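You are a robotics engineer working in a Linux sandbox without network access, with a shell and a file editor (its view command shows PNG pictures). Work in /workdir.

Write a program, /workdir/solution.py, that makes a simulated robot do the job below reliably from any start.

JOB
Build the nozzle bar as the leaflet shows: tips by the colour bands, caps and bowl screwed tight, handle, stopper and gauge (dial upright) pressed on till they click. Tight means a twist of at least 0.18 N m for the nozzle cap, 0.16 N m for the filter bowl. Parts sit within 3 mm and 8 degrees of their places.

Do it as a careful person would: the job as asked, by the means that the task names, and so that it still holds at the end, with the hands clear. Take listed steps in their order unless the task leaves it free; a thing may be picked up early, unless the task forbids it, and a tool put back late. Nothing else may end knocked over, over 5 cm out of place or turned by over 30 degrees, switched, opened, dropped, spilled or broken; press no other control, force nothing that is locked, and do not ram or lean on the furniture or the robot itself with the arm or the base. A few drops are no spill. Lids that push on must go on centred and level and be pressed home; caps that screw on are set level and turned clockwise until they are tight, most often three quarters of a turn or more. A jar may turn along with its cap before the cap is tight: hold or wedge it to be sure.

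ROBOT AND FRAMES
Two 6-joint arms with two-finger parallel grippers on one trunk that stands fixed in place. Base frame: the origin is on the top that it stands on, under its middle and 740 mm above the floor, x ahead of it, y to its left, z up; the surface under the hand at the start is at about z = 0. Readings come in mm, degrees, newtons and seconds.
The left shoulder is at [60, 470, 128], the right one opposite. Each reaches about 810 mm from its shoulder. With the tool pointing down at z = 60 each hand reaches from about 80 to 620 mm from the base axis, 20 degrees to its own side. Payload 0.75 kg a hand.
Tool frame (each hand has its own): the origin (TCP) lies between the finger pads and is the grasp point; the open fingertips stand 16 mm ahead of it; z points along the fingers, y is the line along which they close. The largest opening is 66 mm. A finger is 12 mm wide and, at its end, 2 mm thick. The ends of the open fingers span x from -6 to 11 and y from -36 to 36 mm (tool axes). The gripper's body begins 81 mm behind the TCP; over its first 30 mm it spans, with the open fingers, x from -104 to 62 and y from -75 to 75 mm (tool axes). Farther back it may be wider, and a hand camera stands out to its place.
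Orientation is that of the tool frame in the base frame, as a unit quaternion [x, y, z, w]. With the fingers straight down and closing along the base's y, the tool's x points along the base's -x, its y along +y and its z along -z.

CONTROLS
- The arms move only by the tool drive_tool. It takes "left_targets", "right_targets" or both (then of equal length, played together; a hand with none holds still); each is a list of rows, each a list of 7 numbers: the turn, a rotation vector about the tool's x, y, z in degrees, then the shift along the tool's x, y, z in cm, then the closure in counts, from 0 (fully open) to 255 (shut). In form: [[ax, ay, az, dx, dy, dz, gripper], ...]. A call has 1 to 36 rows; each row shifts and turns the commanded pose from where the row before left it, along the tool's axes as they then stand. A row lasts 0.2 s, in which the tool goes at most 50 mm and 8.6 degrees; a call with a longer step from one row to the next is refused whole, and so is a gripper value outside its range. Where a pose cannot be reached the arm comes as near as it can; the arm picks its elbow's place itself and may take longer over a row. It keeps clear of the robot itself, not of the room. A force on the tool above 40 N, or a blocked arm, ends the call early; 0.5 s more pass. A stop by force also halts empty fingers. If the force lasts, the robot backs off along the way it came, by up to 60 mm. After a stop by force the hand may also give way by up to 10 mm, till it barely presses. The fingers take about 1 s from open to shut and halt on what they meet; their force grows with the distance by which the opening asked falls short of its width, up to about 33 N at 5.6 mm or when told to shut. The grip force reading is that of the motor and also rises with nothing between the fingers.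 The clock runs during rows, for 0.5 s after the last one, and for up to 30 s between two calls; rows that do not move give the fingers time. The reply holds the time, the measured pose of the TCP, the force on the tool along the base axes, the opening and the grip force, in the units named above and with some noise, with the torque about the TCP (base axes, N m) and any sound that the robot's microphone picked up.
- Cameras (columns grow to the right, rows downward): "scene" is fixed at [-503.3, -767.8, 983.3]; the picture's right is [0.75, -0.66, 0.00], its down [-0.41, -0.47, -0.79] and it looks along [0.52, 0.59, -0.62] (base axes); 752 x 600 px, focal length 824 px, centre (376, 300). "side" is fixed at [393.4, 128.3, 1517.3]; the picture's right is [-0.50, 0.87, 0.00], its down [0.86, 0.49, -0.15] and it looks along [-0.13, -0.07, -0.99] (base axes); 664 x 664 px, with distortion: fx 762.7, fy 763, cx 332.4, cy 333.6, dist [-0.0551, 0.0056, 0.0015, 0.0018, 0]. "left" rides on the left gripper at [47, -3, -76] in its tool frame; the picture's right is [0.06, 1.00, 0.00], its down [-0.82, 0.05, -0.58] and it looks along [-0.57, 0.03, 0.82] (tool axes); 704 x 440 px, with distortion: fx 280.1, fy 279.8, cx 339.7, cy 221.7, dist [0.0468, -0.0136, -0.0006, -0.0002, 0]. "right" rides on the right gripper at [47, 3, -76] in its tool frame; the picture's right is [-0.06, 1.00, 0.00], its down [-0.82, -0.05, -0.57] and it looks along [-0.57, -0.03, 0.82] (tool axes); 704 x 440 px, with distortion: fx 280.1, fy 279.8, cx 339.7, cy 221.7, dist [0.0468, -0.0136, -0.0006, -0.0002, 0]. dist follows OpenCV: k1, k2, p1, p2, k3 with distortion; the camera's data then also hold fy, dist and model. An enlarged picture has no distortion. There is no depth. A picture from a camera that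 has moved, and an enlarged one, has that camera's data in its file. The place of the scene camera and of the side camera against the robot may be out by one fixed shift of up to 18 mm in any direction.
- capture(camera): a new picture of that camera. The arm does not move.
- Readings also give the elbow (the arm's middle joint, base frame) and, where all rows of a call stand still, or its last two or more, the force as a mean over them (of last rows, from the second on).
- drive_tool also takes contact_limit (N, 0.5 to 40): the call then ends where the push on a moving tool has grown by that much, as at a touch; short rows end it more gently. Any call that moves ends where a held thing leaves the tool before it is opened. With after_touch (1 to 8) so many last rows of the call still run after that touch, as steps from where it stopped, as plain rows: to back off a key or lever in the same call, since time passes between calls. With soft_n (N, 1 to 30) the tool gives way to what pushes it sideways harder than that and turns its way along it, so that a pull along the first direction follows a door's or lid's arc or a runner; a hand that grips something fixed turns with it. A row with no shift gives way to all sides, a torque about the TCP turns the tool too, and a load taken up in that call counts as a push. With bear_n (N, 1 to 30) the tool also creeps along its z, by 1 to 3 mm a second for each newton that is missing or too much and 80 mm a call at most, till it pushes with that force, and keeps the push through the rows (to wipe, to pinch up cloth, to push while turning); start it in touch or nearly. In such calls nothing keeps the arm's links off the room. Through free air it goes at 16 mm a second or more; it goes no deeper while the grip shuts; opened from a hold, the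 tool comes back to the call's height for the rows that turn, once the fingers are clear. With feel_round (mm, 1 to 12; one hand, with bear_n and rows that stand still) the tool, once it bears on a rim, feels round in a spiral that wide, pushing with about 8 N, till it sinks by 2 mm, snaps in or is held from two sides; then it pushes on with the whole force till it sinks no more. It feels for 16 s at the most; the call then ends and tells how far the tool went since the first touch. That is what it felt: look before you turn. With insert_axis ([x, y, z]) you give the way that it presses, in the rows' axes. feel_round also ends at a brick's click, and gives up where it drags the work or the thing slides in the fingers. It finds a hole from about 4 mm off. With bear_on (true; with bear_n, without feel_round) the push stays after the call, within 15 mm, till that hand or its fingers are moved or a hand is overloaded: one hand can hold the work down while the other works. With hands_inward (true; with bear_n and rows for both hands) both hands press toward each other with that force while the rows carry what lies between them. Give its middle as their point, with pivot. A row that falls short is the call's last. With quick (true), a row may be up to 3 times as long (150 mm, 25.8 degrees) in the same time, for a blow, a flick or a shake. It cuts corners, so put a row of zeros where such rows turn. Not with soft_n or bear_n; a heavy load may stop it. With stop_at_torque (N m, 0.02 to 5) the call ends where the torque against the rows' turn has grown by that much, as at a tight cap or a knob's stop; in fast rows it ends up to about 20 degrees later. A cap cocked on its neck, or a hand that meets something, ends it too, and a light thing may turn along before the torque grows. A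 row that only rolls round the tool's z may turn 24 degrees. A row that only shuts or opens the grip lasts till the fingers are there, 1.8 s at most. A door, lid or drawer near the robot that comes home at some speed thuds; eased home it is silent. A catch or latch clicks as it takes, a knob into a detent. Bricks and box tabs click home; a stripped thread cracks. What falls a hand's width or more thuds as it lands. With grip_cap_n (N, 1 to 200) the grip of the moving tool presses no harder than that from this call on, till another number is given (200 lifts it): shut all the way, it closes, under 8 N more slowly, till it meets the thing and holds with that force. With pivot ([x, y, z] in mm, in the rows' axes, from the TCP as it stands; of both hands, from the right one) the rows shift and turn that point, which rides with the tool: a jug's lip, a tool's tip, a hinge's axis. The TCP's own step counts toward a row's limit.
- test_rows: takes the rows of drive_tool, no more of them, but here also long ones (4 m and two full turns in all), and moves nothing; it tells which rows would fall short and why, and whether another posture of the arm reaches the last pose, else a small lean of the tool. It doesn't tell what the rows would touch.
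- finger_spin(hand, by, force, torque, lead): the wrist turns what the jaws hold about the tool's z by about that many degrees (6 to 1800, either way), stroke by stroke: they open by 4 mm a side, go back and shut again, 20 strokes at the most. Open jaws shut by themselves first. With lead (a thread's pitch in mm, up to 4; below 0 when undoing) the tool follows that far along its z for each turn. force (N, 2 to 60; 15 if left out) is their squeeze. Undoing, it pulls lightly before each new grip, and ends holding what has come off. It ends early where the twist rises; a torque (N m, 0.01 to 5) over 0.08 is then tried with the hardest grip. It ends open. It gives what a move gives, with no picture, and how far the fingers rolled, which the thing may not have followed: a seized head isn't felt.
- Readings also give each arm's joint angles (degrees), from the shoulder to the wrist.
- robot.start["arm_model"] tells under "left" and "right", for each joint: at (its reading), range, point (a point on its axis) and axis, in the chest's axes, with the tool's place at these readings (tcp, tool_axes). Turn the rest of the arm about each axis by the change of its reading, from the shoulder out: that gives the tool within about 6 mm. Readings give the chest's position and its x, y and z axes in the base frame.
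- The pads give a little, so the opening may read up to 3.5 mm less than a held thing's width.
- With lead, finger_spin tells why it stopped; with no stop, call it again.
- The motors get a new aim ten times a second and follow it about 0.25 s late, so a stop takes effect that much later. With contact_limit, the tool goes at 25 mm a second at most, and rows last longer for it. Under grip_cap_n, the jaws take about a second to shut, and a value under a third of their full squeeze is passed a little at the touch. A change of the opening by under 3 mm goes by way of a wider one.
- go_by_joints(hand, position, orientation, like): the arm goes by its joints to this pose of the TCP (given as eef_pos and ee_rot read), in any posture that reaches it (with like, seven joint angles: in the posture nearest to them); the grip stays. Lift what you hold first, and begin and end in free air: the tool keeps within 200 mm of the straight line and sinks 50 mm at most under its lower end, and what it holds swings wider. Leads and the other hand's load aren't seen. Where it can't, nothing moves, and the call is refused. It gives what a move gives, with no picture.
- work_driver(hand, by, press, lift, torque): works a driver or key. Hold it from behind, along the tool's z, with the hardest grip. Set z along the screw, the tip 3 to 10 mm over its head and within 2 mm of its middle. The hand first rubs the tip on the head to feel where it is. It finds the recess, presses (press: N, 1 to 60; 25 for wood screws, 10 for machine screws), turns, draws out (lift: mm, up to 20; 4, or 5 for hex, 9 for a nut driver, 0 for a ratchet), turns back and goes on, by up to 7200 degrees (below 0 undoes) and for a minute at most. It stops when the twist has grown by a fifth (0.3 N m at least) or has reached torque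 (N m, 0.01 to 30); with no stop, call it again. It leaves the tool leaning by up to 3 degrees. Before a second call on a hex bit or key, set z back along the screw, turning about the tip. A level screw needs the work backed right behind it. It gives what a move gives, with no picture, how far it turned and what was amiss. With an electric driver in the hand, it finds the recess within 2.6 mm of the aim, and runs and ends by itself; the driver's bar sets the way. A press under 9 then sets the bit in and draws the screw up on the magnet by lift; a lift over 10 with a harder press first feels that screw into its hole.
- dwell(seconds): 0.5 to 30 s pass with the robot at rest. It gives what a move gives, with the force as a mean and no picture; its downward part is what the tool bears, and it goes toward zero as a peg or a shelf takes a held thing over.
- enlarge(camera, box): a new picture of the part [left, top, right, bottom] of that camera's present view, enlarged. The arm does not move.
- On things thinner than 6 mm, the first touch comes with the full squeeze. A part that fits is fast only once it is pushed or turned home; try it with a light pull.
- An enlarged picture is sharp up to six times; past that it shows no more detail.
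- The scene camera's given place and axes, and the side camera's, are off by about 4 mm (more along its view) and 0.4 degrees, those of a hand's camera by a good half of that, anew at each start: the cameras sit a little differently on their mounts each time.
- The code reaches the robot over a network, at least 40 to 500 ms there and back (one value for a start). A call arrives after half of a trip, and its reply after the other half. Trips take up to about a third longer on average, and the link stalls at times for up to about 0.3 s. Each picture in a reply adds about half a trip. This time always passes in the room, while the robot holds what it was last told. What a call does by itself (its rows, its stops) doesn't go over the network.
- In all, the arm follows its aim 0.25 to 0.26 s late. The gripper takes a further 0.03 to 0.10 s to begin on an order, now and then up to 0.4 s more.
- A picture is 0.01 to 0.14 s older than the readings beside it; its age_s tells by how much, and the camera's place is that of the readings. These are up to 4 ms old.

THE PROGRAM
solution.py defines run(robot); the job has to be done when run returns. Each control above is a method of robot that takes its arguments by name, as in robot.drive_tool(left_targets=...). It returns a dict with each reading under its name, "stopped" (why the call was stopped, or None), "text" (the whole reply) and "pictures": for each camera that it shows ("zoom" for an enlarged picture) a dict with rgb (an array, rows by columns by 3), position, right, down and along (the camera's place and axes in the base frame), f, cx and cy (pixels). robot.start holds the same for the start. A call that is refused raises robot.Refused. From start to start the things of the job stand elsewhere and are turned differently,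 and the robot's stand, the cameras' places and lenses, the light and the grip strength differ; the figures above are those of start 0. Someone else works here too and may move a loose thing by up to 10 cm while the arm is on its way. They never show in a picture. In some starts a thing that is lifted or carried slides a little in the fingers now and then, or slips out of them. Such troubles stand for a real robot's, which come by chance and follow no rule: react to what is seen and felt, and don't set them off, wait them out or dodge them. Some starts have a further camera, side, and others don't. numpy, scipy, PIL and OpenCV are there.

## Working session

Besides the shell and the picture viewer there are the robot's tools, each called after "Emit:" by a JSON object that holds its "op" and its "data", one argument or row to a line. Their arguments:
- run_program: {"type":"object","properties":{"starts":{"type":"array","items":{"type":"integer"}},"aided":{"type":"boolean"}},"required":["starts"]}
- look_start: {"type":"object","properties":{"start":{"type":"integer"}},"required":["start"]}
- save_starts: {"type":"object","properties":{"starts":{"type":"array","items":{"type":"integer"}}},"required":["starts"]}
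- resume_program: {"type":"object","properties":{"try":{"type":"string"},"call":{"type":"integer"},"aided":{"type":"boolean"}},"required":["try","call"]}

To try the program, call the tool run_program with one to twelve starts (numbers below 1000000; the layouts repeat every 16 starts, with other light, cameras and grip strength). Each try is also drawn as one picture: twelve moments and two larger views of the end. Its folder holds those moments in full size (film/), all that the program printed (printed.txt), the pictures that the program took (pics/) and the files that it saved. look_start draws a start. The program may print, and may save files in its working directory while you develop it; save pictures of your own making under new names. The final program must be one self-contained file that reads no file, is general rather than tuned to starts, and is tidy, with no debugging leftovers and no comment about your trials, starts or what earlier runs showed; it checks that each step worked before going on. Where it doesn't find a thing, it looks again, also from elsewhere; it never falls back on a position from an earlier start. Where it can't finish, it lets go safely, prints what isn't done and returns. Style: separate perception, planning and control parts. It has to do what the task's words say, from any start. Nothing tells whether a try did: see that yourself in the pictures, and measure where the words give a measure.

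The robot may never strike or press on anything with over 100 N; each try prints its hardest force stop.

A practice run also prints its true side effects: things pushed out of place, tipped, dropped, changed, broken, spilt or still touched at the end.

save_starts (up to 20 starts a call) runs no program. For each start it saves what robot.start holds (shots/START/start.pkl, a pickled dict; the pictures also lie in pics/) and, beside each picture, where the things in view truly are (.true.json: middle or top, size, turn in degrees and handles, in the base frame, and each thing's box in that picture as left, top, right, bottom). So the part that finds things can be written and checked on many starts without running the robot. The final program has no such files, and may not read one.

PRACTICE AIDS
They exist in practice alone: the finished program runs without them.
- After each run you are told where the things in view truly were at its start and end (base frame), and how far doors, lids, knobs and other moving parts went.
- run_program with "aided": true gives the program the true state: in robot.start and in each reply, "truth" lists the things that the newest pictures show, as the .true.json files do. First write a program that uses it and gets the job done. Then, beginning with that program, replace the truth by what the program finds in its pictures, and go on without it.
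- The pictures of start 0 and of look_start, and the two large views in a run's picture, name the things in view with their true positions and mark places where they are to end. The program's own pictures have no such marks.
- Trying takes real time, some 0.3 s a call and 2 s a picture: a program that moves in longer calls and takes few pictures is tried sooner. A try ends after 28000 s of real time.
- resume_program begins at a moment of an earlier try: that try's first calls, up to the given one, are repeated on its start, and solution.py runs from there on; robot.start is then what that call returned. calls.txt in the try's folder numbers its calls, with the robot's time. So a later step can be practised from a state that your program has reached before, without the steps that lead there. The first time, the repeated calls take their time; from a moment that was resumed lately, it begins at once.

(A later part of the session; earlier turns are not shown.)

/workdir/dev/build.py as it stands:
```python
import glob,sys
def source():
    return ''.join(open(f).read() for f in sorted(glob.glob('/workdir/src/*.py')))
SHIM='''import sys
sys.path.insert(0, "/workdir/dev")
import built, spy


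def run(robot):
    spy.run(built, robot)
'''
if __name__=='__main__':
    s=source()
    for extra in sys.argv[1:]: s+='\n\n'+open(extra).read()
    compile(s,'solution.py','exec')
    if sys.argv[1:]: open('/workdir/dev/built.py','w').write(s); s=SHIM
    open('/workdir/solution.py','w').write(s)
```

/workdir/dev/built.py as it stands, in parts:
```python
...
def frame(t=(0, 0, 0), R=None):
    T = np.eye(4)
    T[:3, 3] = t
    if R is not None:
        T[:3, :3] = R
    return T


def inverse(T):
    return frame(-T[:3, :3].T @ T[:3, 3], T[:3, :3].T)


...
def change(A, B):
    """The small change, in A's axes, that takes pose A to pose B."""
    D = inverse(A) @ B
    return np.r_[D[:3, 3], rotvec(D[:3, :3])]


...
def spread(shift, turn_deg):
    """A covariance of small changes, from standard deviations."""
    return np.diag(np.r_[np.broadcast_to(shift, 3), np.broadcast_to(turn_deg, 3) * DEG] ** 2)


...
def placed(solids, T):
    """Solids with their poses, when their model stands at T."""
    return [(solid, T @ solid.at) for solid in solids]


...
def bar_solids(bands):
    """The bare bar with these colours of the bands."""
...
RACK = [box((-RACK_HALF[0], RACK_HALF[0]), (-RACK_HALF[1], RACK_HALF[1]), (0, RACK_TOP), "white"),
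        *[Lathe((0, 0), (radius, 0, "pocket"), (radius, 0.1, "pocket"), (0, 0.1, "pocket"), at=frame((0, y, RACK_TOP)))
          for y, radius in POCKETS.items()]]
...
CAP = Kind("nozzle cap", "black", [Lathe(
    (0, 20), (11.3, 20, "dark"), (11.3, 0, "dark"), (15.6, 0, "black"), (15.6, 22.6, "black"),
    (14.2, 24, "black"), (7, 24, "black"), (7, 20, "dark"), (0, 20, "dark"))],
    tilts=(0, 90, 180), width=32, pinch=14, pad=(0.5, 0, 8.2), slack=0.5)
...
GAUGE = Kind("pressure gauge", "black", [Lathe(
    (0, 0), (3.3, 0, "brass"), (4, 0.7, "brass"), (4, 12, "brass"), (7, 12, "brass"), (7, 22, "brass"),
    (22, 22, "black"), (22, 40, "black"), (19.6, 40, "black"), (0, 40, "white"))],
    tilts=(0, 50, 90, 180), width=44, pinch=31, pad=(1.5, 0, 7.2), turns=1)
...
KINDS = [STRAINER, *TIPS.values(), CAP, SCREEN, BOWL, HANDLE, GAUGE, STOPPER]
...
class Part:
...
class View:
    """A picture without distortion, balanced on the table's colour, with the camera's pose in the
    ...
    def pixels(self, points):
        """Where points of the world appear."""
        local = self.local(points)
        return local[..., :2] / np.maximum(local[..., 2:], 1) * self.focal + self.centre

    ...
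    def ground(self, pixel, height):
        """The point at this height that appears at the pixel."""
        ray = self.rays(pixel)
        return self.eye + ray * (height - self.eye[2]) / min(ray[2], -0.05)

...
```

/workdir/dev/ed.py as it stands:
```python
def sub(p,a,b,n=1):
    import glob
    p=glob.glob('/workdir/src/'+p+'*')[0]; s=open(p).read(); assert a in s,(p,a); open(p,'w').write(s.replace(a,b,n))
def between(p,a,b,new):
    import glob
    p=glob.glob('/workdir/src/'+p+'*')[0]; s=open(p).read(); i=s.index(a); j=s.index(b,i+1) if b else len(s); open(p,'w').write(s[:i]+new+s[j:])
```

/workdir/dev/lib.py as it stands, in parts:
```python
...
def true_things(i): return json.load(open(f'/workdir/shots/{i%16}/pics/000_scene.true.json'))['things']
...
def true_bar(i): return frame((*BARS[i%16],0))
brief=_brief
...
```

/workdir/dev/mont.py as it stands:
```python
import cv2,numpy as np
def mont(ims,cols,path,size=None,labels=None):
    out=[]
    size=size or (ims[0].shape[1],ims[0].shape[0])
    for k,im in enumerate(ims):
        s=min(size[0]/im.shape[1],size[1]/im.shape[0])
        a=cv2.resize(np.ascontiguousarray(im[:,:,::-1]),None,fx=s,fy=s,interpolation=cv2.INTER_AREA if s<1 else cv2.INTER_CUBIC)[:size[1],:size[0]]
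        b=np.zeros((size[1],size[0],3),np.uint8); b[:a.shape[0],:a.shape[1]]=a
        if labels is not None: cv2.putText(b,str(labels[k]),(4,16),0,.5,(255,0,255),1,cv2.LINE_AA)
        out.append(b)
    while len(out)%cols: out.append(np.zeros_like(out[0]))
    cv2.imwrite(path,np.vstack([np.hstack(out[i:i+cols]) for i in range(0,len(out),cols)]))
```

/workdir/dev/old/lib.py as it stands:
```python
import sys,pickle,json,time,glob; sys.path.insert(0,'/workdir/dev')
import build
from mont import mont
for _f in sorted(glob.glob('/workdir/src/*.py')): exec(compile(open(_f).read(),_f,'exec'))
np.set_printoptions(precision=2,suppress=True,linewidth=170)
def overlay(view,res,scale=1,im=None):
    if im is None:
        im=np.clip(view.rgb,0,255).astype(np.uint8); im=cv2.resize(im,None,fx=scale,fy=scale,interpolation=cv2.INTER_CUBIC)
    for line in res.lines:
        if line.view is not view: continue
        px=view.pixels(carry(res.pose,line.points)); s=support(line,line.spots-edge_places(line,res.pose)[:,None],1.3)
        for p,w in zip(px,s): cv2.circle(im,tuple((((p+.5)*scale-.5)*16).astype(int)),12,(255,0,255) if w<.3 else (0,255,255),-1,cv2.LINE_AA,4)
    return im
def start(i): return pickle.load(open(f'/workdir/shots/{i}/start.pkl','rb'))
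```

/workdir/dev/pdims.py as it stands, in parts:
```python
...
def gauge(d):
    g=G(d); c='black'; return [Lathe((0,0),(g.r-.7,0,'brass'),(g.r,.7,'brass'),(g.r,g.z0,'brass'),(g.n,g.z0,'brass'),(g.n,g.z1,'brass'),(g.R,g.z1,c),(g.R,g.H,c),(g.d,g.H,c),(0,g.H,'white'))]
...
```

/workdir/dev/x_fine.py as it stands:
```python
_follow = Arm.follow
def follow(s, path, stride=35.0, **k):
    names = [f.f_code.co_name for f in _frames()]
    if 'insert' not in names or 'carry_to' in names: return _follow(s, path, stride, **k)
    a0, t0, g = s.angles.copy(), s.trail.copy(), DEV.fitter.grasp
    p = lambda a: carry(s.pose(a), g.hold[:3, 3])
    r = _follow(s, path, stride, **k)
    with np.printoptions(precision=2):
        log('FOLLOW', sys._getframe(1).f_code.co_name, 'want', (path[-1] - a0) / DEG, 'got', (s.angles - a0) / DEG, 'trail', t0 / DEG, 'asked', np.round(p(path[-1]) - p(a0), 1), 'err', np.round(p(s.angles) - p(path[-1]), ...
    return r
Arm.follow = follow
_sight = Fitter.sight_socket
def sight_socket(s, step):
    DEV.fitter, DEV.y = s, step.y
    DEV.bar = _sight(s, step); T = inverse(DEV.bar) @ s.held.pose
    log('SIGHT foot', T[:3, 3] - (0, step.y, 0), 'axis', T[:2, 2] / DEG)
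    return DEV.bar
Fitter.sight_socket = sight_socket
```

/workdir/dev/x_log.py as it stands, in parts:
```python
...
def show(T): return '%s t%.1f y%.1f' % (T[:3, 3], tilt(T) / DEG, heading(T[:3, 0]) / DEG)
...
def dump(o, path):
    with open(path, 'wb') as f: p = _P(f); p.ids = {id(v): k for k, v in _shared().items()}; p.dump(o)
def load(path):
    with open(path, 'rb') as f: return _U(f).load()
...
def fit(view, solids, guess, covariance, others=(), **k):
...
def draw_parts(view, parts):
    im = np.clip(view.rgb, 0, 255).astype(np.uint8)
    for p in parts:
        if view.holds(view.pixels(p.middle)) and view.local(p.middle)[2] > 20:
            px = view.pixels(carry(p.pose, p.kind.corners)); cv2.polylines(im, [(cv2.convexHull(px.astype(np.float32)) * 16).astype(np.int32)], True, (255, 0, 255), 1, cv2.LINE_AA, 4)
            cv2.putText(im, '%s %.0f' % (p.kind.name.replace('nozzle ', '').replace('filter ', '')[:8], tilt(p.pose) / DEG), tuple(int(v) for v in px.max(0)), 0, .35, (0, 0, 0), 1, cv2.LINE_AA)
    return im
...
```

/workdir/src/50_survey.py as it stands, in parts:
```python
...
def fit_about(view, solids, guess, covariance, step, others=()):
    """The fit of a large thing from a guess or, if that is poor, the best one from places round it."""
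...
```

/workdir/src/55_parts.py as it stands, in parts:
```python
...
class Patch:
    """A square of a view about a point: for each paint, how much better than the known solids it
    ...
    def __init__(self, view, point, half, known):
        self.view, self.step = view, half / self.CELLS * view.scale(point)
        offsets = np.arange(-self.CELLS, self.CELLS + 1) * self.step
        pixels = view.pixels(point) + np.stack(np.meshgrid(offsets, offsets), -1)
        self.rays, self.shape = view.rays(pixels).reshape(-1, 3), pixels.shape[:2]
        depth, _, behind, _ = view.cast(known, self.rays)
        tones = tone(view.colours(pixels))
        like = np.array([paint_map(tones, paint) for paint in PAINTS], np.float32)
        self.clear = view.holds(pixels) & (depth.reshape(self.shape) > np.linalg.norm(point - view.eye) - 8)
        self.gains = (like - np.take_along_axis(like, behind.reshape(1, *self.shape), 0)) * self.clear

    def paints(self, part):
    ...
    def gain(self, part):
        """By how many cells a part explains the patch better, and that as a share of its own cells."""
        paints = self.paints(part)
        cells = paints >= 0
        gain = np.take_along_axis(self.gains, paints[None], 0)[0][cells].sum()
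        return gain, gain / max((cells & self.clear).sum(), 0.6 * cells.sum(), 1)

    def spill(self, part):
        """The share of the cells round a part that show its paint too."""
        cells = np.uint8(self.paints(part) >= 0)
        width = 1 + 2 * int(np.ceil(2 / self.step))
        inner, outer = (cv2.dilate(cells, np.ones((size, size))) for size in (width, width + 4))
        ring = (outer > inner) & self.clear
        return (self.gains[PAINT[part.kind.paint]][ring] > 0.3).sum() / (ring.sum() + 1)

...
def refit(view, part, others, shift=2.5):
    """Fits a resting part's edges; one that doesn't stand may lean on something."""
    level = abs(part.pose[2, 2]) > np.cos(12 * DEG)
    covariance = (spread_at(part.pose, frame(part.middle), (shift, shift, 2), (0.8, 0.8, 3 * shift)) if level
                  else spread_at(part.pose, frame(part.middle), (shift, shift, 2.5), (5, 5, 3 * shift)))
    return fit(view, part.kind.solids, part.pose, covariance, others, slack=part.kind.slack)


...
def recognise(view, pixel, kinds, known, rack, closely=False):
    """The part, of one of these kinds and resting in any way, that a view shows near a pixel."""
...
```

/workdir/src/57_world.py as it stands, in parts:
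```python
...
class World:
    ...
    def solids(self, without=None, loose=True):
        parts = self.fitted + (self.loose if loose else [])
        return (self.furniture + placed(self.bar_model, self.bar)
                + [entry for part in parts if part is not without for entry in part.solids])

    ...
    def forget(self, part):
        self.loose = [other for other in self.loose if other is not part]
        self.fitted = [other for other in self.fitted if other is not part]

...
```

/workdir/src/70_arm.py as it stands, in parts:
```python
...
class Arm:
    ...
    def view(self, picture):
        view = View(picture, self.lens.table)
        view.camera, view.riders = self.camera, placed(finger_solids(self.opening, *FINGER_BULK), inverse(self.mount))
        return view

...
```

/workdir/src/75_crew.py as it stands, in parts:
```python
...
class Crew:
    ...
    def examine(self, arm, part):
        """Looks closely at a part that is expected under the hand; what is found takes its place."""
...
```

```bash
cd /workdir; cat dev/lib.py | head -70; cat dev/x_log.py; ls runs/*/f*examine.pkl | wc -l; for r in runs/0*; do n=${r##*start}; if [ $((n%16)) = 5 -o $((n%16)) = 2 ]; then echo $r $(ls $r/f*examine.pkl 2>/dev/null | wc -l); fi; done
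```

```text
import sys,pickle,json,time,glob,os; sys.path.insert(0,'/workdir/dev')
import build
from mont import mont
for _f in sorted(glob.glob('/workdir/src/*.py')): exec(compile(open(_f).read(),_f,'exec'))
_log=open('/workdir/dev/x_log.py').read()
exec(compile(_log[:_log.index('def _tag')],'/workdir/dev/x_log.py','exec'))
exec(_log[_log.index('def _brief'):_log.index('def traced')]); exec(_log[_log.index('def draw_parts'):_log.index('_take =')])
np.set_printoptions(precision=2,suppress=True,linewidth=170)
def start(i): return pickle.load(open(f'/workdir/shots/{i}/start.pkl','rb'))
class FakeRobot:
    def __init__(s,i): s.start=start(i)
NAMES={'strainer':STRAINER,'blue nozzle tip':TIPS['blue'],'yellow nozzle tip':TIPS['yellow'],'filter screen':SCREEN,'nozzle cap':CAP,'filter bowl':BOWL,'valve handle':HANDLE,'pressure gauge':GAUGE,'drain stopper':STOPPER}
def true_things(i): return json.load(open(f'/workdir/shots/{i%16}/pics/000_scene.true.json'))['things']
BARS=[(370,95),(420,45),(420,-55),(420,45),(420,45),(370,-5),(420,-5),(370,95),(370,-5),(370,95),(420,95),(420,-55),(420,45),(320,45),(270,-5),(370,-5)]
def true_bar(i): return frame((*BARS[i%16],0))
brief=_brief
def load_job(path):
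    job=load(path)
    for s,n in zip(job.steps,job_steps(job.world.bands)): s.rims=n.rims; s.__dict__.pop('entry',0)
    return job
import pickle, sys, time, json, io, os, inspect as _inspect
np.set_printoptions(precision=1, suppress=True, linewidth=190)
DEV = type('D', (), dict(spy=None, base=0, n=0, depth=0, job=None, images=True))
def log(*a): print('[%d %.0f]' % (DEV.base + DEV.spy.calls, DEV.spy.clock) + ' ' * DEV.depth, *a) if DEV.spy else print(*a)
def show(T): return '%s t%.1f y%.1f' % (T[:3, 3], tilt(T) / DEG, heading(T[:3, 0]) / DEG)
def overlay(view, res, scale=1, im=None):
    if im is None:
        im = np.clip(view.rgb, 0, 255).astype(np.uint8); im = cv2.resize(im, None, fx=scale, fy=scale, interpolation=cv2.INTER_CUBIC)
    line = res.outline
    if line:
        px = view.pixels(carry(res.pose, line.points)); s = line.support(line.gaps(res.pose), 1.3)
        for p, w in zip(px, s): cv2.circle(im, tuple((((p + .5) * scale - .5) * 16).astype(int)), 12, (255, 0, 255) if w < .3 else (0, 255, 255), -1, cv2.LINE_AA, 4)
    return im
def _shared():
    d = {'K' + k.name: k for k in KINDS}
    for n, s in (('RACK', RACK), ('ROBOT', ROBOT), ('LEAF', LEAFLET), *[('S' + k.name, k.solids) for k in KINDS]):
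        d.update({n + str(i): x for i, x in enumerate(s)})
    return d
class _P(pickle.Pickler):
    def persistent_id(s, o):
        if isinstance(o, (Kind, Lathe, Block)): return s.ids.get(id(o))
        if type(o).__name__ == 'Spy' or type(o).__name__ == 'FakeRobot': return 'robot'
        if isinstance(o, np.ndarray) and o.ndim == 3 and o.size > 200000:
            k = 1 if o.dtype == np.uint8 else 1.2
            return ('im', k, cv2.imencode('.png', np.clip(o / k + (k > 1) * .5, 0, 255).astype(np.uint8))[1].tobytes())
        if isinstance(o, type) and o.__name__ in globals() and globals()[o.__name__] is o and o.__module__ == __name__: return 'class:' + o.__name__
class _U(pickle.Unpickler):
    def persistent_load(s, p):
        if isinstance(p, tuple):
            im = cv2.imdecode(np.frombuffer(p[2], np.uint8), -1); return im if p[1] == 1 else im.astype(np.float32) * np.float32(p[1])
        if p == 'robot': return DEV.spy
        if p.startswith('class:'): return globals()[p[6:]]
        return _shared().get(p) or box((0, 1), (0, 1), (-9, -8), 'grey')
def dump(o, path):
    with open(path, 'wb') as f: p = _P(f); p.ids = {id(v): k for k, v in _shared().items()}; p.dump(o)
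def load(path):
    with open(path, 'rb') as f: return _U(f).load()
def _tag(): return '%04d' % (DEV.base + DEV.spy.calls)
def _brief(x):
    if isinstance(x, Part): return '%s@%s' % (x.kind.name, show(x.pose))
    if isinstance(x, Step): return x.name
    if isinstance(x, Arm): return x.hand
    if isinstance(x, Grasp): return 'G(%s lean%.0f w%.0f o%.0f c%.1f)' % (x.arm.hand, lean(x.hold) / DEG, x.width, x.opening, x.cost)
    if isinstance(x, Shove): return 'S(%s o%.0f %s %s c%.1f)' % (x.arm.hand + ' pinch' * x.pinches, x.opening, show(x.start), x.stroke, x.cost)
    if isinstance(x, Placing): return 'P(%s %s c%.1f)' % (x.in_socket, show(x.pose), x.cost)
    if isinstance(x, np.ndarray) and x.shape == (4, 4): return show(x)
    if isinstance(x, (tuple, list)) and len(x) < 5: return '(' + ', '.join(map(_brief, x)) + ')'
    if isinstance(x, (float, np.floating)): return '%.2f' % x
    if isinstance(x, (np.ndarray, int, str, bool, np.bool_)) or x is None: return str(x)
    return type(x).__name__
def traced(cls, *names, after=None):
    for name in names:
        if not hasattr(cls, name): continue
        def wrap_(f=getattr(cls, name), name=name):
            def g(s, *a, **k):
                if not after: log(name, *map(_brief, a))
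                DEV.depth += 1; c = time.process_time()
                try: r = f(s, *a, **k)
                finally: DEV.depth -= 1
                c = time.process_time() - c
                if after: log(name, *after(s, a, r), '(%.1fs)' % c if c > 1 else '')
                elif r is not None: log(' =>', name, _brief(r))
                return r
            return g
        setattr(cls, name, wrap_())
_fit = fit
def fit(view, solids, guess, covariance, others=(), **k):
    r = _fit(view, solids, guess, covariance, others, **k)
    names = [f.f_code.co_name for f in _frames()]
    names = [n for n in names if n not in ('<genexpr>', '<listcomp>', 'g', 'refit', 'fit_bar', '<lambda>', 'fit_from')]
    if DEV.spy and names[0] != 'recognise' and names[1] != 'follow_rack':
        DEV.n += 1; name = '%s_%03d_%s' % (_tag(), DEV.n % 1000, names[0])
        log('fit', name[5:], 'score %.2f n %d' % (r.score, r.count), 'chg', change(guess, r.pose) / np.r_[1, 1, 1, DEG, DEG, DEG])
        im = overlay(view, r); cv2.putText(im, '%s %.2f' % (name, r.score), (4, 16), 0, .5, (255, 0, 0), 1, cv2.LINE_AA)
        cv2.imwrite('o%s.jpg' % name, im[:, :, ::-1], [1, 85])
        dump((view, solids, guess, covariance, list(others), k), 'f%s.pkl' % name)
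    return r
def _frames():
    f = sys._getframe(2)
    while f: yield f; f = f.f_back
def draw_parts(view, parts):
    im = np.clip(view.rgb, 0, 255).astype(np.uint8)
    for p in parts:
        if view.holds(view.pixels(p.middle)) and view.local(p.middle)[2] > 20:
            px = view.pixels(carry(p.pose, p.kind.corners)); cv2.polylines(im, [(cv2.convexHull(px.astype(np.float32)) * 16).astype(np.int32)], True, (255, 0, 255), 1, cv2.LINE_AA, 4)
            cv2.putText(im, '%s %.0f' % (p.kind.name.replace('nozzle ', '').replace('filter ', '')[:8], tilt(p.pose) / DEG), tuple(int(v) for v in px.max(0)), 0, .35, (0, 0, 0), 1, cv2.LINE_AA)
    return im
_take = World.take_stock
def take_stock(s, view, *a):
    if not DEV.spy: return _take(s, view, *a)
    DEV.n += 1; name = '%s_%03d_stock' % (_tag(), DEV.n % 1000); dump((s, view), 'f%s.pkl' % name); old = list(s.loose); c = time.process_time()
    _take(s, view, *a)
    new = [p for p in s.loose if p not in old]; lost = [p for p in old if p not in s.loose and not any(np.linalg.norm(p.middle - q.middle) < 12 and q.kind is p.kind for q in new)]
    fresh = [q for q in new if not any(np.linalg.norm(p.middle - q.middle) < 12 and q.kind is p.kind for p in old)]
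    log('stock', name[5:8], '%.1fs' % (time.process_time() - c), len(s.loose), 'new', [_brief(p) for p in fresh], 'lost', [_brief(p) for p in lost])
    im = draw_parts(view, s.loose); cv2.putText(im, name, (4, 16), 0, .5, (255, 0, 0), 1, cv2.LINE_AA); cv2.imwrite('o%s.jpg' % name, im[:, :, ::-1], [1, 85])
World.take_stock = take_stock
_examine = Crew.examine
_close_up = Arm.close_up
def close_up(s, *a, **k):
    DEV.view = _close_up(s, *a, **k); return DEV.view
Arm.close_up = close_up
def examine(s, arm, part, *a):
    r = _examine(s, arm, part, *a)
    DEV.n += 1; name = '%s_%03d_examine' % (_tag(), DEV.n % 1000); dump((s.world, DEV.view, part, r), 'f%s.pkl' % name)
    im = draw_parts(DEV.view, [r] if r else []); cv2.putText(im, name, (4, 16), 0, .5, (255, 0, 0), 1, cv2.LINE_AA); cv2.imwrite('o%s.jpg' % name, im[:, :, ::-1], [1, 85])
    log('examine', name[5:8], _brief(r), 'moved', r and r.middle - part.middle, r and r.dial_read or '')
    return r
Crew.examine = examine
def _state(s, a, r): return 'F', s.read('contact_force'), 'z %.1f open %.1f' % (s.tool[2, 3], s.opening), 'LATCHED'*s.latched, s.reply.get('stopped') or '', '' if r is None else _brief(r)
traced(Crew, 'survey', 'first_sight', 'look_at', 'move')
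traced(Fitter, 'approach', 'close_in', 'pick', 'set_down', 'insert', 'press', 'inspect', 'screw', 'press_home', 'release', 'shove')
traced(Planner, 'choose_grasp', 'choose_placing', 'shove', after=lambda s, a, r: [_brief(r)])
traced(Arm, 'grip', 'shift', 'feel_in', 'spin', after=_state)
traced(Arm, 'settle', after=lambda s, a, r: ['miss', s.miss(a[0], a[1] if len(a) > 1 else (0, 0, 0)), 'F', s.read('contact_force')])
traced(Arm, 'calibrate', after=lambda s, a, r: [s.hand, 'base', show(s.base), 'off', s.offsets / DEG])
traced(Arm, 'find_mount', after=lambda s, a, r: [s.hand, s.mount[:3, 3]])
traced(Job, 'recover')
_advance = Job.advance
def advance(s, step):
    dump(s, 'ck%s.pkl' % _tag()); log('==== ADVANCE', step.name, 'try', step.tries)
    if DEV.stop and DEV.stop(s, step): raise SystemExit
    _advance(s, step)
DEV.stop = DEV.patch = None
Job.advance = advance
_run = run
def run(robot):
    DEV.spy = robot
    try:
        if robot.start.get('time_s', 0) > 0.5:
            jobs = [(p, load(p)) for p in open('/workdir/dev/resume.txt').read().split()]
            path, job = min(jobs, key=lambda e: sum(np.abs(np.subtract(a.reply[a.hand + '_eef_pos'], robot.start[a.hand + '_eef_pos'])).sum() for a in e[1].crew.arms)); DEV.base = int(path[-8:-4]); del jobs
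            if DEV.patch: DEV.patch(job)
            for arm in job.crew.arms: arm.note(robot.start)
            job.work()
            print('undone', [s.name for s in job.steps if not s.done])
        else: _run(robot)
    except SystemExit: pass
    lines = [l.strip() for l in open('log.txt') if not l.startswith(('[', ' '))]
    return ' | '.join(lines)[-900:]
traced(Fitter, 'revisit')
traced(Fitter, 'reach_down', after=lambda s, a, r: [r, 'miss', a[0].miss(a[1], a[2]), 'F', a[0].read('contact_force')])
traced(Fitter, 'see_load', after=lambda s, a, r: ['hold', show(s.grasp.hold)])
traced(Turner, 'undo')
def _turned(s, a, r): return 'wound %.0f' % (s.wound / DEG), 'twist %.2f' % s.arm.twist, 'F', s.arm.read('contact_force'), s.arm.tool[:3, 3], 'open %.1f' % s.arm.opening, (s.arm.reply['stopped'] or '')[:40]
_turn = Turner.turn
def turn(s, angle, **k):
    _turn(s, angle, **k)
    if abs(angle) > 5 * DEG: log('turn %.0f' % (angle / DEG), *_turned(s, 0, 0))
    else: DEV.tw.append(round(float(s.arm.twist), 2))
Turner.turn = turn; DEV.tw = []
def _tw(s, a, r):
    tw, DEV.tw = DEV.tw, []; return r, 'drag %.2f' % np.median(s.drags), tw, *_turned(s, a, r)
traced(Turner, 'tighten', after=_tw)
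_follow0 = Arm.follow
def follow(s, path, stride=35.0, **k):
    r = _follow0(s, path, stride, **k)
    m, F = s.miss(s.pose(path[-1]), (0, 0, 0)), s.read('contact_force')
    if np.linalg.norm(m) > 7 or np.linalg.norm(F) > 14: log('BEHIND', [f.f_code.co_name for f in _frames() if f.f_code.co_name not in ('g', 'follow')][:2], m, 'F', F, r or '')
    return r
Arm.follow = follow
786
runs/014_start18 0
runs/014_start2 0
runs/014_start34 0
runs/014_start50 0
runs/016_start5 0
runs/017_start5 18
runs/019_start5 3
runs/020_start5 0
runs/021_start5 0
runs/023_start37 27
runs/030_start66 19
runs/031_start66 10
runs/033_start101 0
```

```bash
cd /workdir/dev; cat > t_gr.py <<'EOF'
from lib import *
import lib
from PIL import Image
def pic(run,name):
    d=json.load(open(f'../runs/{run}/pics/{name}.json')); d['rgb']=np.array(Image.open(f'../runs/{run}/pics/{name}.png').convert('RGB')); return d
for t in true_things(5):
    if 'rack' in t['name'] or 'gauge' in t['name']: print(t)
print({k:v for k,v in pic('033_start101','934_zoom').items() if k!='rgb'})
EOF
python3 t_gr.py; sed -n 1,140p ../src/70_arm*
```

```text
{'name': 'pressure gauge', 'centre': [245.0, 5.0, 26.0], 'size': [44.0, 44.0, 40.0], 'yaw': -90.0, 'tilt': 0, 'foot_top_z': [6.0, 46.0], 'box': [366, 335, 390, 358]}
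{'position': [207.0, -19.2, 160.4], 'right': [-0.5476, 0.8334, -0.0754], 'down': [0.6483, 0.4795, 0.5915], 'along': [0.5291, 0.275, -0.8028], 'f': 569.2, 'cx': 333.7, 'cy': 405.0, 'age_s': 0.047}


# ======================================================================================
# Control: one arm and its camera
# ======================================================================================

class Setback(Exception):
    """Something didn't go as planned; the step is begun again from what is seen then."""


# How far each joint may hang in its gears.
GEAR_PLAY = np.array([0.3, 0.2, 0.2, 0.3, 0.3, 0.4]) * DEG
FULL_GRIP = 200


def closure_for(opening):
    return int(round(255 * (1 - np.clip(opening / FULL_OPENING, 0, 1))))


def row_for(step, closure):
    return [*map(float, step[3:] / DEG), *map(float, step[:3] / 10), closure]


class Arm:
    """An arm with what is known of its true place: the base's pose in the world, an offset for each
    joint's reading, and the camera's mount. Its paths are lists of joint readings."""

    def __init__(self, robot, hand):
        self.robot, self.hand = robot, hand
        start = robot.start
        shoulder = np.add(start["chest position"], start["arm_model"][hand]["point"][1])
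        self.linkage = Linkage(shoulder.round(), hand == "left")
        self.base, self.offsets = np.eye(4), np.zeros(6)
        self.doubt = np.diag(np.r_[np.diag(spread((15, 15, 2), (0.1, 0.1, 1))),
                                   (np.array([1.5, 1.5, 1.5, 3, 3, 3]) * DEG) ** 2])
        self.trail, self.closure, self.latched = np.zeros(6), 0, False
        self.note(start)
        self.lens = View(start["pictures"][hand])
        self.mount = inverse(self.linkage.pose(self.angles)) @ self.lens.camera

    def note(self, reply):
        """Takes in a reply's readings; the tool's pose sharpens those of the joints."""
        self.reply = reply
        angles = np.delete(self.read("joint angles"), 2) * DEG
        told = frame(self.read("eef_pos"), Rotation.from_quat(self.read("ee_rot")).as_matrix())
        slopes, weights = self.linkage.jacobian(angles), np.linalg.inv(spread(0.1, 0.04))
        self.angles = angles + np.linalg.solve(slopes.T @ weights @ slopes + np.eye(6) / (0.03 * DEG) ** 2,
                                               slopes.T @ weights @ change(self.linkage.pose(angles), told))
        self.opening = float(self.read("opening"))
        return self.listen(reply)

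    def listen(self, reply):
        """Notes a catch that snaps in or pops out again."""
        for sound in re.findall("snap|pop", " ".join(re.findall("heard.*", reply.get("text", "")))):
            self.latched = sound == "snap"
        return reply

    def read(self, name):
        return np.array(self.reply[f"{self.hand}_{name}"], float)

    @property
    def push(self):
        """The force with which the tool bears down on something."""
        return self.read("contact_force")[2]

    # ----- where it is

    def pose(self, angles):
        return self.base @ self.linkage.pose(angles + self.offsets)

    def angles_for(self, tool):
        return self.linkage.angles(inverse(self.base) @ tool) - self.offsets

    @property
    def tool(self):
        return self.pose(self.angles)

    @property
    def camera(self):
        return self.tool @ self.mount

    def slopes(self, thing):
        """How a thing's pose, as the camera sees it, changes with the base's pose and the offsets."""
        joints = adjoint(inverse(thing) @ self.tool) @ self.linkage.jacobian(self.angles + self.offsets)
        return -np.c_[adjoint(inverse(thing) @ self.base), joints]

    def looseness(self, thing):
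        """The covariance of a thing's pose in the camera's axes that no calibration removes."""
        joints = self.slopes(thing)[:, 6:] * GEAR_PLAY
        lever = adjoint(inverse(thing) @ self.camera)
        return joints @ joints.T + lever @ spread(0.5, 0.25) @ lever.T

    def uncertainty(self, thing):
        slopes = self.slopes(thing)
        return slopes @ self.doubt @ slopes.T + self.looseness(thing)

    def calibrate(self, thing, found):
        """Learns from a fit of a thing whose pose in the world is known."""
        slopes = self.slopes(thing)
        noise = self.looseness(thing) + found.covariance
        gain = self.doubt @ slopes.T @ np.linalg.inv(slopes @ self.doubt @ slopes.T + noise)
        step = gain @ change(thing, found.pose)
        self.base, self.offsets = self.base @ nudge(step[:6]), self.offsets + step[6:]
        self.doubt = self.doubt - gain @ slopes @ self.doubt

    # ----- looking

    def view(self, picture):
        view = View(picture, self.lens.table)
        view.camera, view.riders = self.camera, placed(finger_solids(self.opening, *FINGER_BULK), inverse(self.mount))
        return view

    def picture(self):
        self.lens = self.view(self.listen(self.robot.capture(camera=self.hand))["pictures"][self.hand])
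        return self.lens

    def close_up(self, points, zoom=2.0):
        """An enlarged picture about the middle of some points in the world."""
        self.lens.camera = self.camera
        pixels = self.lens.pixels(points)
        half = self.lens.size / zoom / 2
        middle = np.clip((pixels.min(0) + pixels.max(0)) / 2, half, self.lens.size - half)
        reply = self.robot.enlarge(camera=self.hand, box=[int(v) for v in (*middle - half, *middle + half)])
        return self.view(self.listen(reply)["pictures"]["zoom"])

    def find_mount(self):
        """Measures where the camera sits on the hand, from a picture of the fingers."""
        self.open_to(30)
        view = self.close_up([carry(self.tool, (4, 0, 8))], 3)
        view.riders = []
        found = fit(view, finger_solids(self.opening, *FINGER_OUTLINE), self.tool, spread(2.5, 0.2))
        if found.score > 0.1:
            self.mount[:3, 3] = carry(inverse(found.pose), view.eye)
        self.open_to(FULL_OPENING)

    # ----- moving

    def call(self, control, **arguments):
        try:
            return self.note(control(**arguments))
```

```bash
cd /workdir/dev; cat > t_gr.py <<'EOF'
from lib import *
from PIL import Image
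def pic(run,name):
    d=json.load(open(f'../runs/{run}/pics/{name}.json')); d['rgb']=np.array(Image.open(f'../runs/{run}/pics/{name}.png').convert('RGB')); return d
rack=frame((245,0,0)); gauge=Part(GAUGE,frame((245,5,6)))
bar=true_bar(5); barm=bar_solids(('blue','yellow','yellow','blue'))
cases=[]
for wide,zoom in (('933_right','934_zoom'),('951_right','952_zoom')):
    w=View(pic('033_start101',wide)); z=View(pic('033_start101',zoom),w.table)
    model=RACK+[type(s).__new__(type(s)) for s in []]
    f=fit_about(w,barm,bar,spread(12,3),25,placed(RACK,rack))
    corr=bar@inverse(f.pose); w.camera=corr@w.camera; z.camera=corr@z.camera
    g=fit(w,RACK,rack,spread(4,.7),gauge.solids); print(f.score,f.count,g.score,g.count,show(g.pose))
    corr=rack@inverse(g.pose); w.camera=corr@w.camera; z.camera=corr@z.camera
    cases+=[w,z]
pickle.dump(cases,open('/tmp/gr.pkl','wb'))
known=placed(RACK,rack)+placed(barm,bar)
for k,v in enumerate(cases):
    f=refit(v,gauge,known); p=Part(GAUGE,f.pose); patch=Patch(v,v.ground(v.pixels(gauge.middle),15),2*GAUGE.reach+8,known)
    print(k,'score %.2f n %d'%(f.score,f.count),show(f.pose),patch.gain(p),patch.spill(p), brief(recognise(v,v.pixels(gauge.middle),[CAP,GAUGE],known,rack,closely=k%2==1)))
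EOF
python3 t_gr.py
```

```text
0.16303972970077624 843 0.39367991159728716 611 [245.69  -0.02  -2.91] t0.8 y-0.0
0.09432903795805345 695 0.7380015886507173 419 [238.51   4.02  -6.13] t0.8 y-1.7
0 score 0.77 n 161 [244.77   5.78   7.37] t0.0 y0.0 (np.float32(61.372787), np.float64(0.2005646649528952)) 0.0 pressure gauge@[244.77   5.78   7.37] t0.0 y0.0
1 score 0.74 n 299 [244.64   5.67   7.61] t0.3 y-0.0 (np.float32(57.423157), np.float64(0.1858354586999393)) 0.0 None
2 score 0.52 n 167 [243.77   3.72   7.66] t1.2 y0.5 (np.float32(47.185875), np.float64(0.1604961732617852)) 0.00625 None
3 score 0.63 n 307 [244.72   3.62   7.71] t2.7 y0.9 (np.float32(50.401306), np.float64(0.1714330141236182)) 0.0 None
```

```bash
cd /workdir/dev; cat > t_exam.py <<'EOF'
from lib import *
out={}
files=sorted(glob.glob('../runs/0[23]*/f*examine.pkl'))
files=[f for f in files if int(f.split('/')[2][:3])>=int(sys.argv[2])]
for f in files:
    try: world,view,part,r=load(f)
    except Exception as e: continue
    if r is part: continue
    if r: world.forget(r)
    kinds=[k for k in KINDS if k.paint==part.kind.paint]
    q=recognise(view,view.pixels(part.middle),kinds,world.solids(),world.rack,closely=True)
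    out[f]=(q and (q.kind.name,q.pose))
pickle.dump(out,open(sys.argv[1],'wb')); print(len(out))
EOF
cp -r ../src ../src_bak_033; time python3 t_exam.py /tmp/ex_old.pkl 25
python3 - <<'EOF'
from ed import *
sub('55','''        self.gains = (like - np.take_along_axis(like, behind.reshape(1, *self.shape), 0)) * self.clear
''','''        self.behind = behind.reshape(self.shape)
        self.gains = (like - np.take_along_axis(like, self.behind[None], 0)) * self.clear
''')
sub('55','''        """By how many cells a part explains the patch better, and that as a share of its own cells."""
        paints = self.paints(part)
        cells = paints >= 0
''','''        """By how many cells a part explains the patch better, and that as a share of those it would change."""
        paints = self.paints(part)
        cells = (paints >= 0) & (paints != self.behind)
''')
EOF
python3 t_gr.py; time python3 t_exam.py /tmp/ex_new.pkl 25
python3 - <<'EOF'
import pickle,numpy as np
a,b=[pickle.load(open(f'/tmp/ex_{n}.pkl','rb')) for n in('old','new')]
for k in a:
    if (a[k] is None)!=(b[k] is None) or a[k] and (a[k][0]!=b[k][0] or np.abs(a[k][1]-b[k][1]).max()>1): print(k,a[k] and a[k][0],b[k] and b[k][0])
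print([k for k in b if b[k] is None])
EOF
```

```text
454
0.16303972970077624 843 0.39367991159728716 611 [245.69  -0.02  -2.91] t0.8 y-0.0
0.09432903795805345 695 0.7380015886507173 419 [238.51   4.02  -6.13] t0.8 y-1.7
0 score 0.77 n 161 [244.77   5.78   7.37] t0.0 y0.0 (np.float32(61.37279), np.float64(0.5336764460024627)) 0.0 pressure gauge@[244.77   5.78   7.37] t0.0 y0.0
1 score 0.74 n 299 [244.64   5.67   7.61] t0.3 y-0.0 (np.float32(57.423157), np.float64(0.4745715432915806)) 0.0 pressure gauge@[244.62   5.63   7.62] t0.4 y0.0
2 score 0.52 n 167 [243.77   3.72   7.66] t1.2 y0.5 (np.float32(47.185875), np.float64(0.5825416659131463)) 0.00625 pressure gauge@[243.73   3.74   7.66] t1.2 y0.2
3 score 0.63 n 307 [244.72   3.62   7.71] t2.7 y0.9 (np.float32(50.40131), np.float64(0.6146501215492807)) 0.0 pressure gauge@[245.25   3.51   7.77] t3.6 y0.1
454
../runs/029_start61/f0237_014_examine.pkl None yellow tip
../runs/030_start66/f0872_533_examine.pkl None pressure gauge
['../runs/026_start59/f0124_123_examine.pkl', '../runs/026_start61/f0762_747_examine.pkl', '../runs/027_start61/f0301_083_examine.pkl', '../runs/027_start61/f0313_092_examine.pkl', '../runs/029_start61/f0261_030_examine.pkl', '../runs/030_start67/f0096_107_examine.pkl', '../runs/030_start71/f0190_173_examine.pkl', '../runs/030_start76/f0800_444_examine.pkl', '../runs/030_start76/f0951_502_examine.pkl', '../runs/030_start76/f0960_507_examine.pkl', '../runs/030_start76/f0976_517_examine.pkl', '../runs/030_start76/f1066_584_examine.pkl', '../runs/030_start76/f1078_591_examine.pkl', '../runs/030_start76/f1215_688_examine.pkl', '../runs/030_start76/f1254_719_examine.pkl', '../runs/030_start76/f1284_740_examine.pkl', '../runs/032_start83/f0844_545_examine.pkl', '../runs/032_start86/f0052_059_examine.pkl', '../runs/032_start88/f0683_470_examine.pkl',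 '../runs/032_start94/f0995_756_examine.pkl', '../runs/032_start94/f1138_887_examine.pkl', '../runs/032_start94/f1295_026_examine.pkl', '../runs/032_start94/f1496_133_examine.pkl']
real	3m35.562s
user	4m45.823s
sys	0m0.737s

real	3m26.501s
user	4m37.527s
sys	0m0.610s
```

```bash
cd /workdir/dev; cat > t_none.py <<'EOF'
from lib import *
b=pickle.load(open('/tmp/ex_new.pkl','rb'))
ims=[];labs=[]
for f in [k for k in b if b[k] is None]+['../runs/029_start61/f0237_014_examine.pkl']:
    world,view,part,r=load(f); ims.append(draw_parts(view,[part])); labs.append(f[8:29])
mont(ims,5,'../pics/s.png',(320,200),labs)
EOF
python3 t_none.py
```

```text
(no output)
```

View /workdir/pics/s.png

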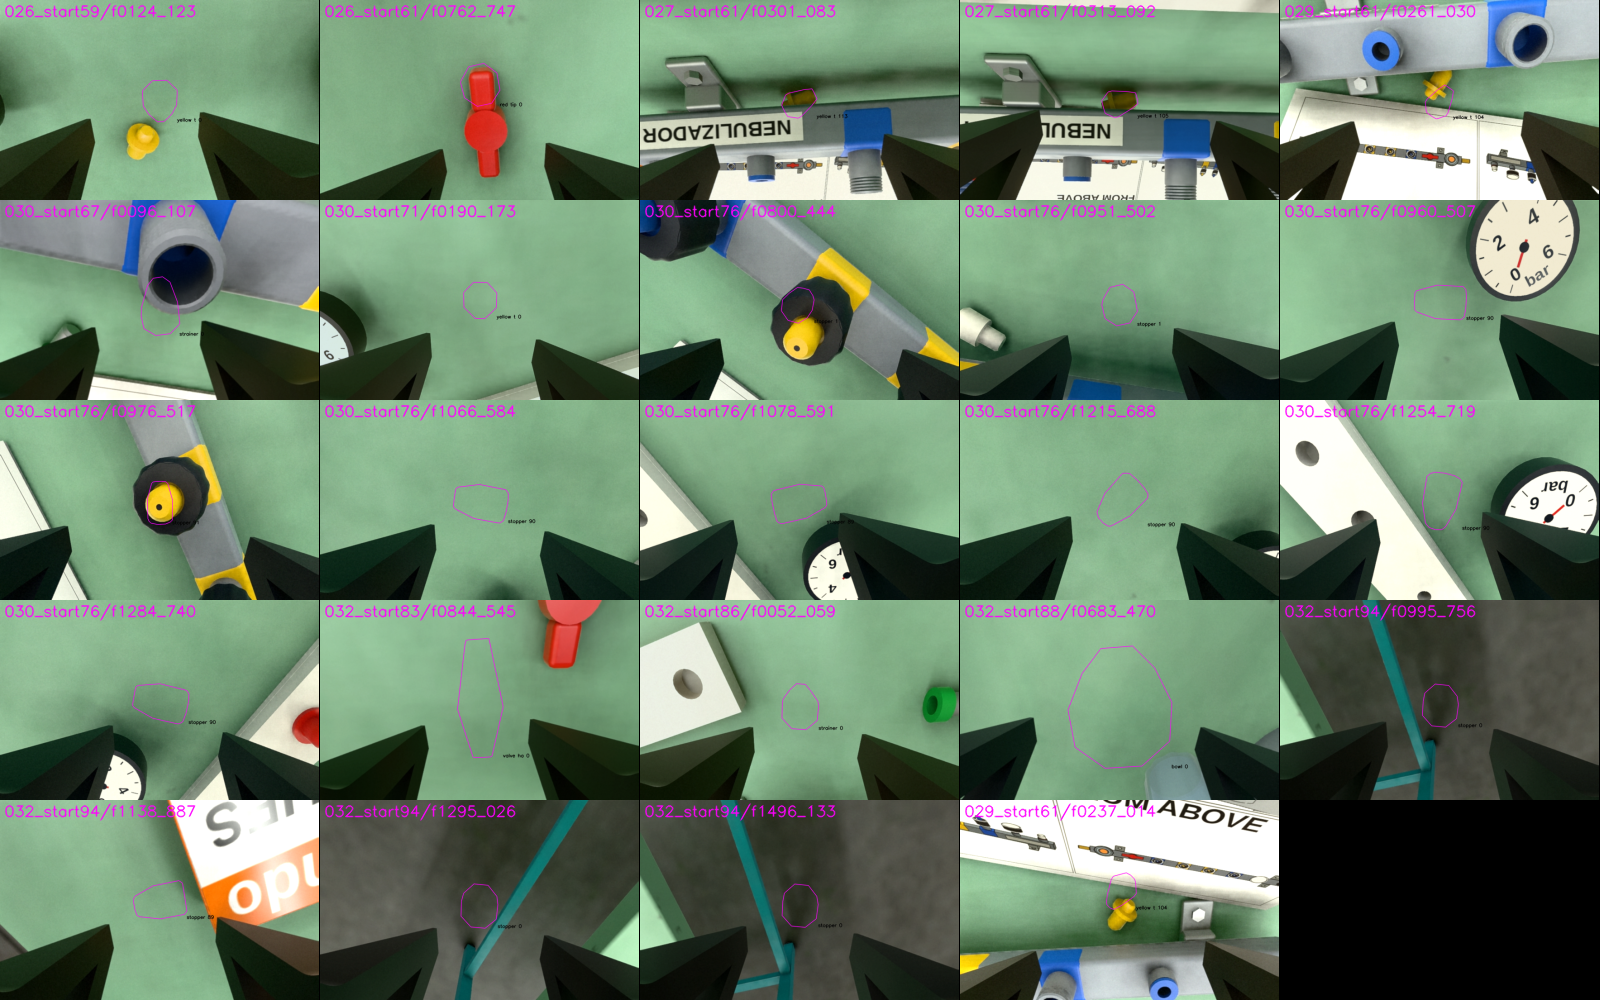

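```bash
cd /workdir/dev; cat build.py; python3 build.py x_log.py x_fine.py; cat ../solution.py | head -30; df -h /workdir | tail -1; du -sh ../runs
```

```text
import glob,sys
def source():
    return ''.join(open(f).read() for f in sorted(glob.glob('/workdir/src/*.py')))
SHIM='''import sys
sys.path.insert(0, "/workdir/dev")
import built, spy


def run(robot):
    spy.run(built, robot)
'''
if __name__=='__main__':
    s=source()
    for extra in sys.argv[1:]: s+='\n\n'+open(extra).read()
    compile(s,'solution.py','exec')
    if sys.argv[1:]: open('/workdir/dev/built.py','w').write(s); s=SHIM
    open('/workdir/solution.py','w').write(s)
import sys
sys.path.insert(0, "/workdir/dev")
import built, spy


def run(robot):
    spy.run(built, robot)
/dev/vda        252G   16G   66G  20% /
14G	../runs
```

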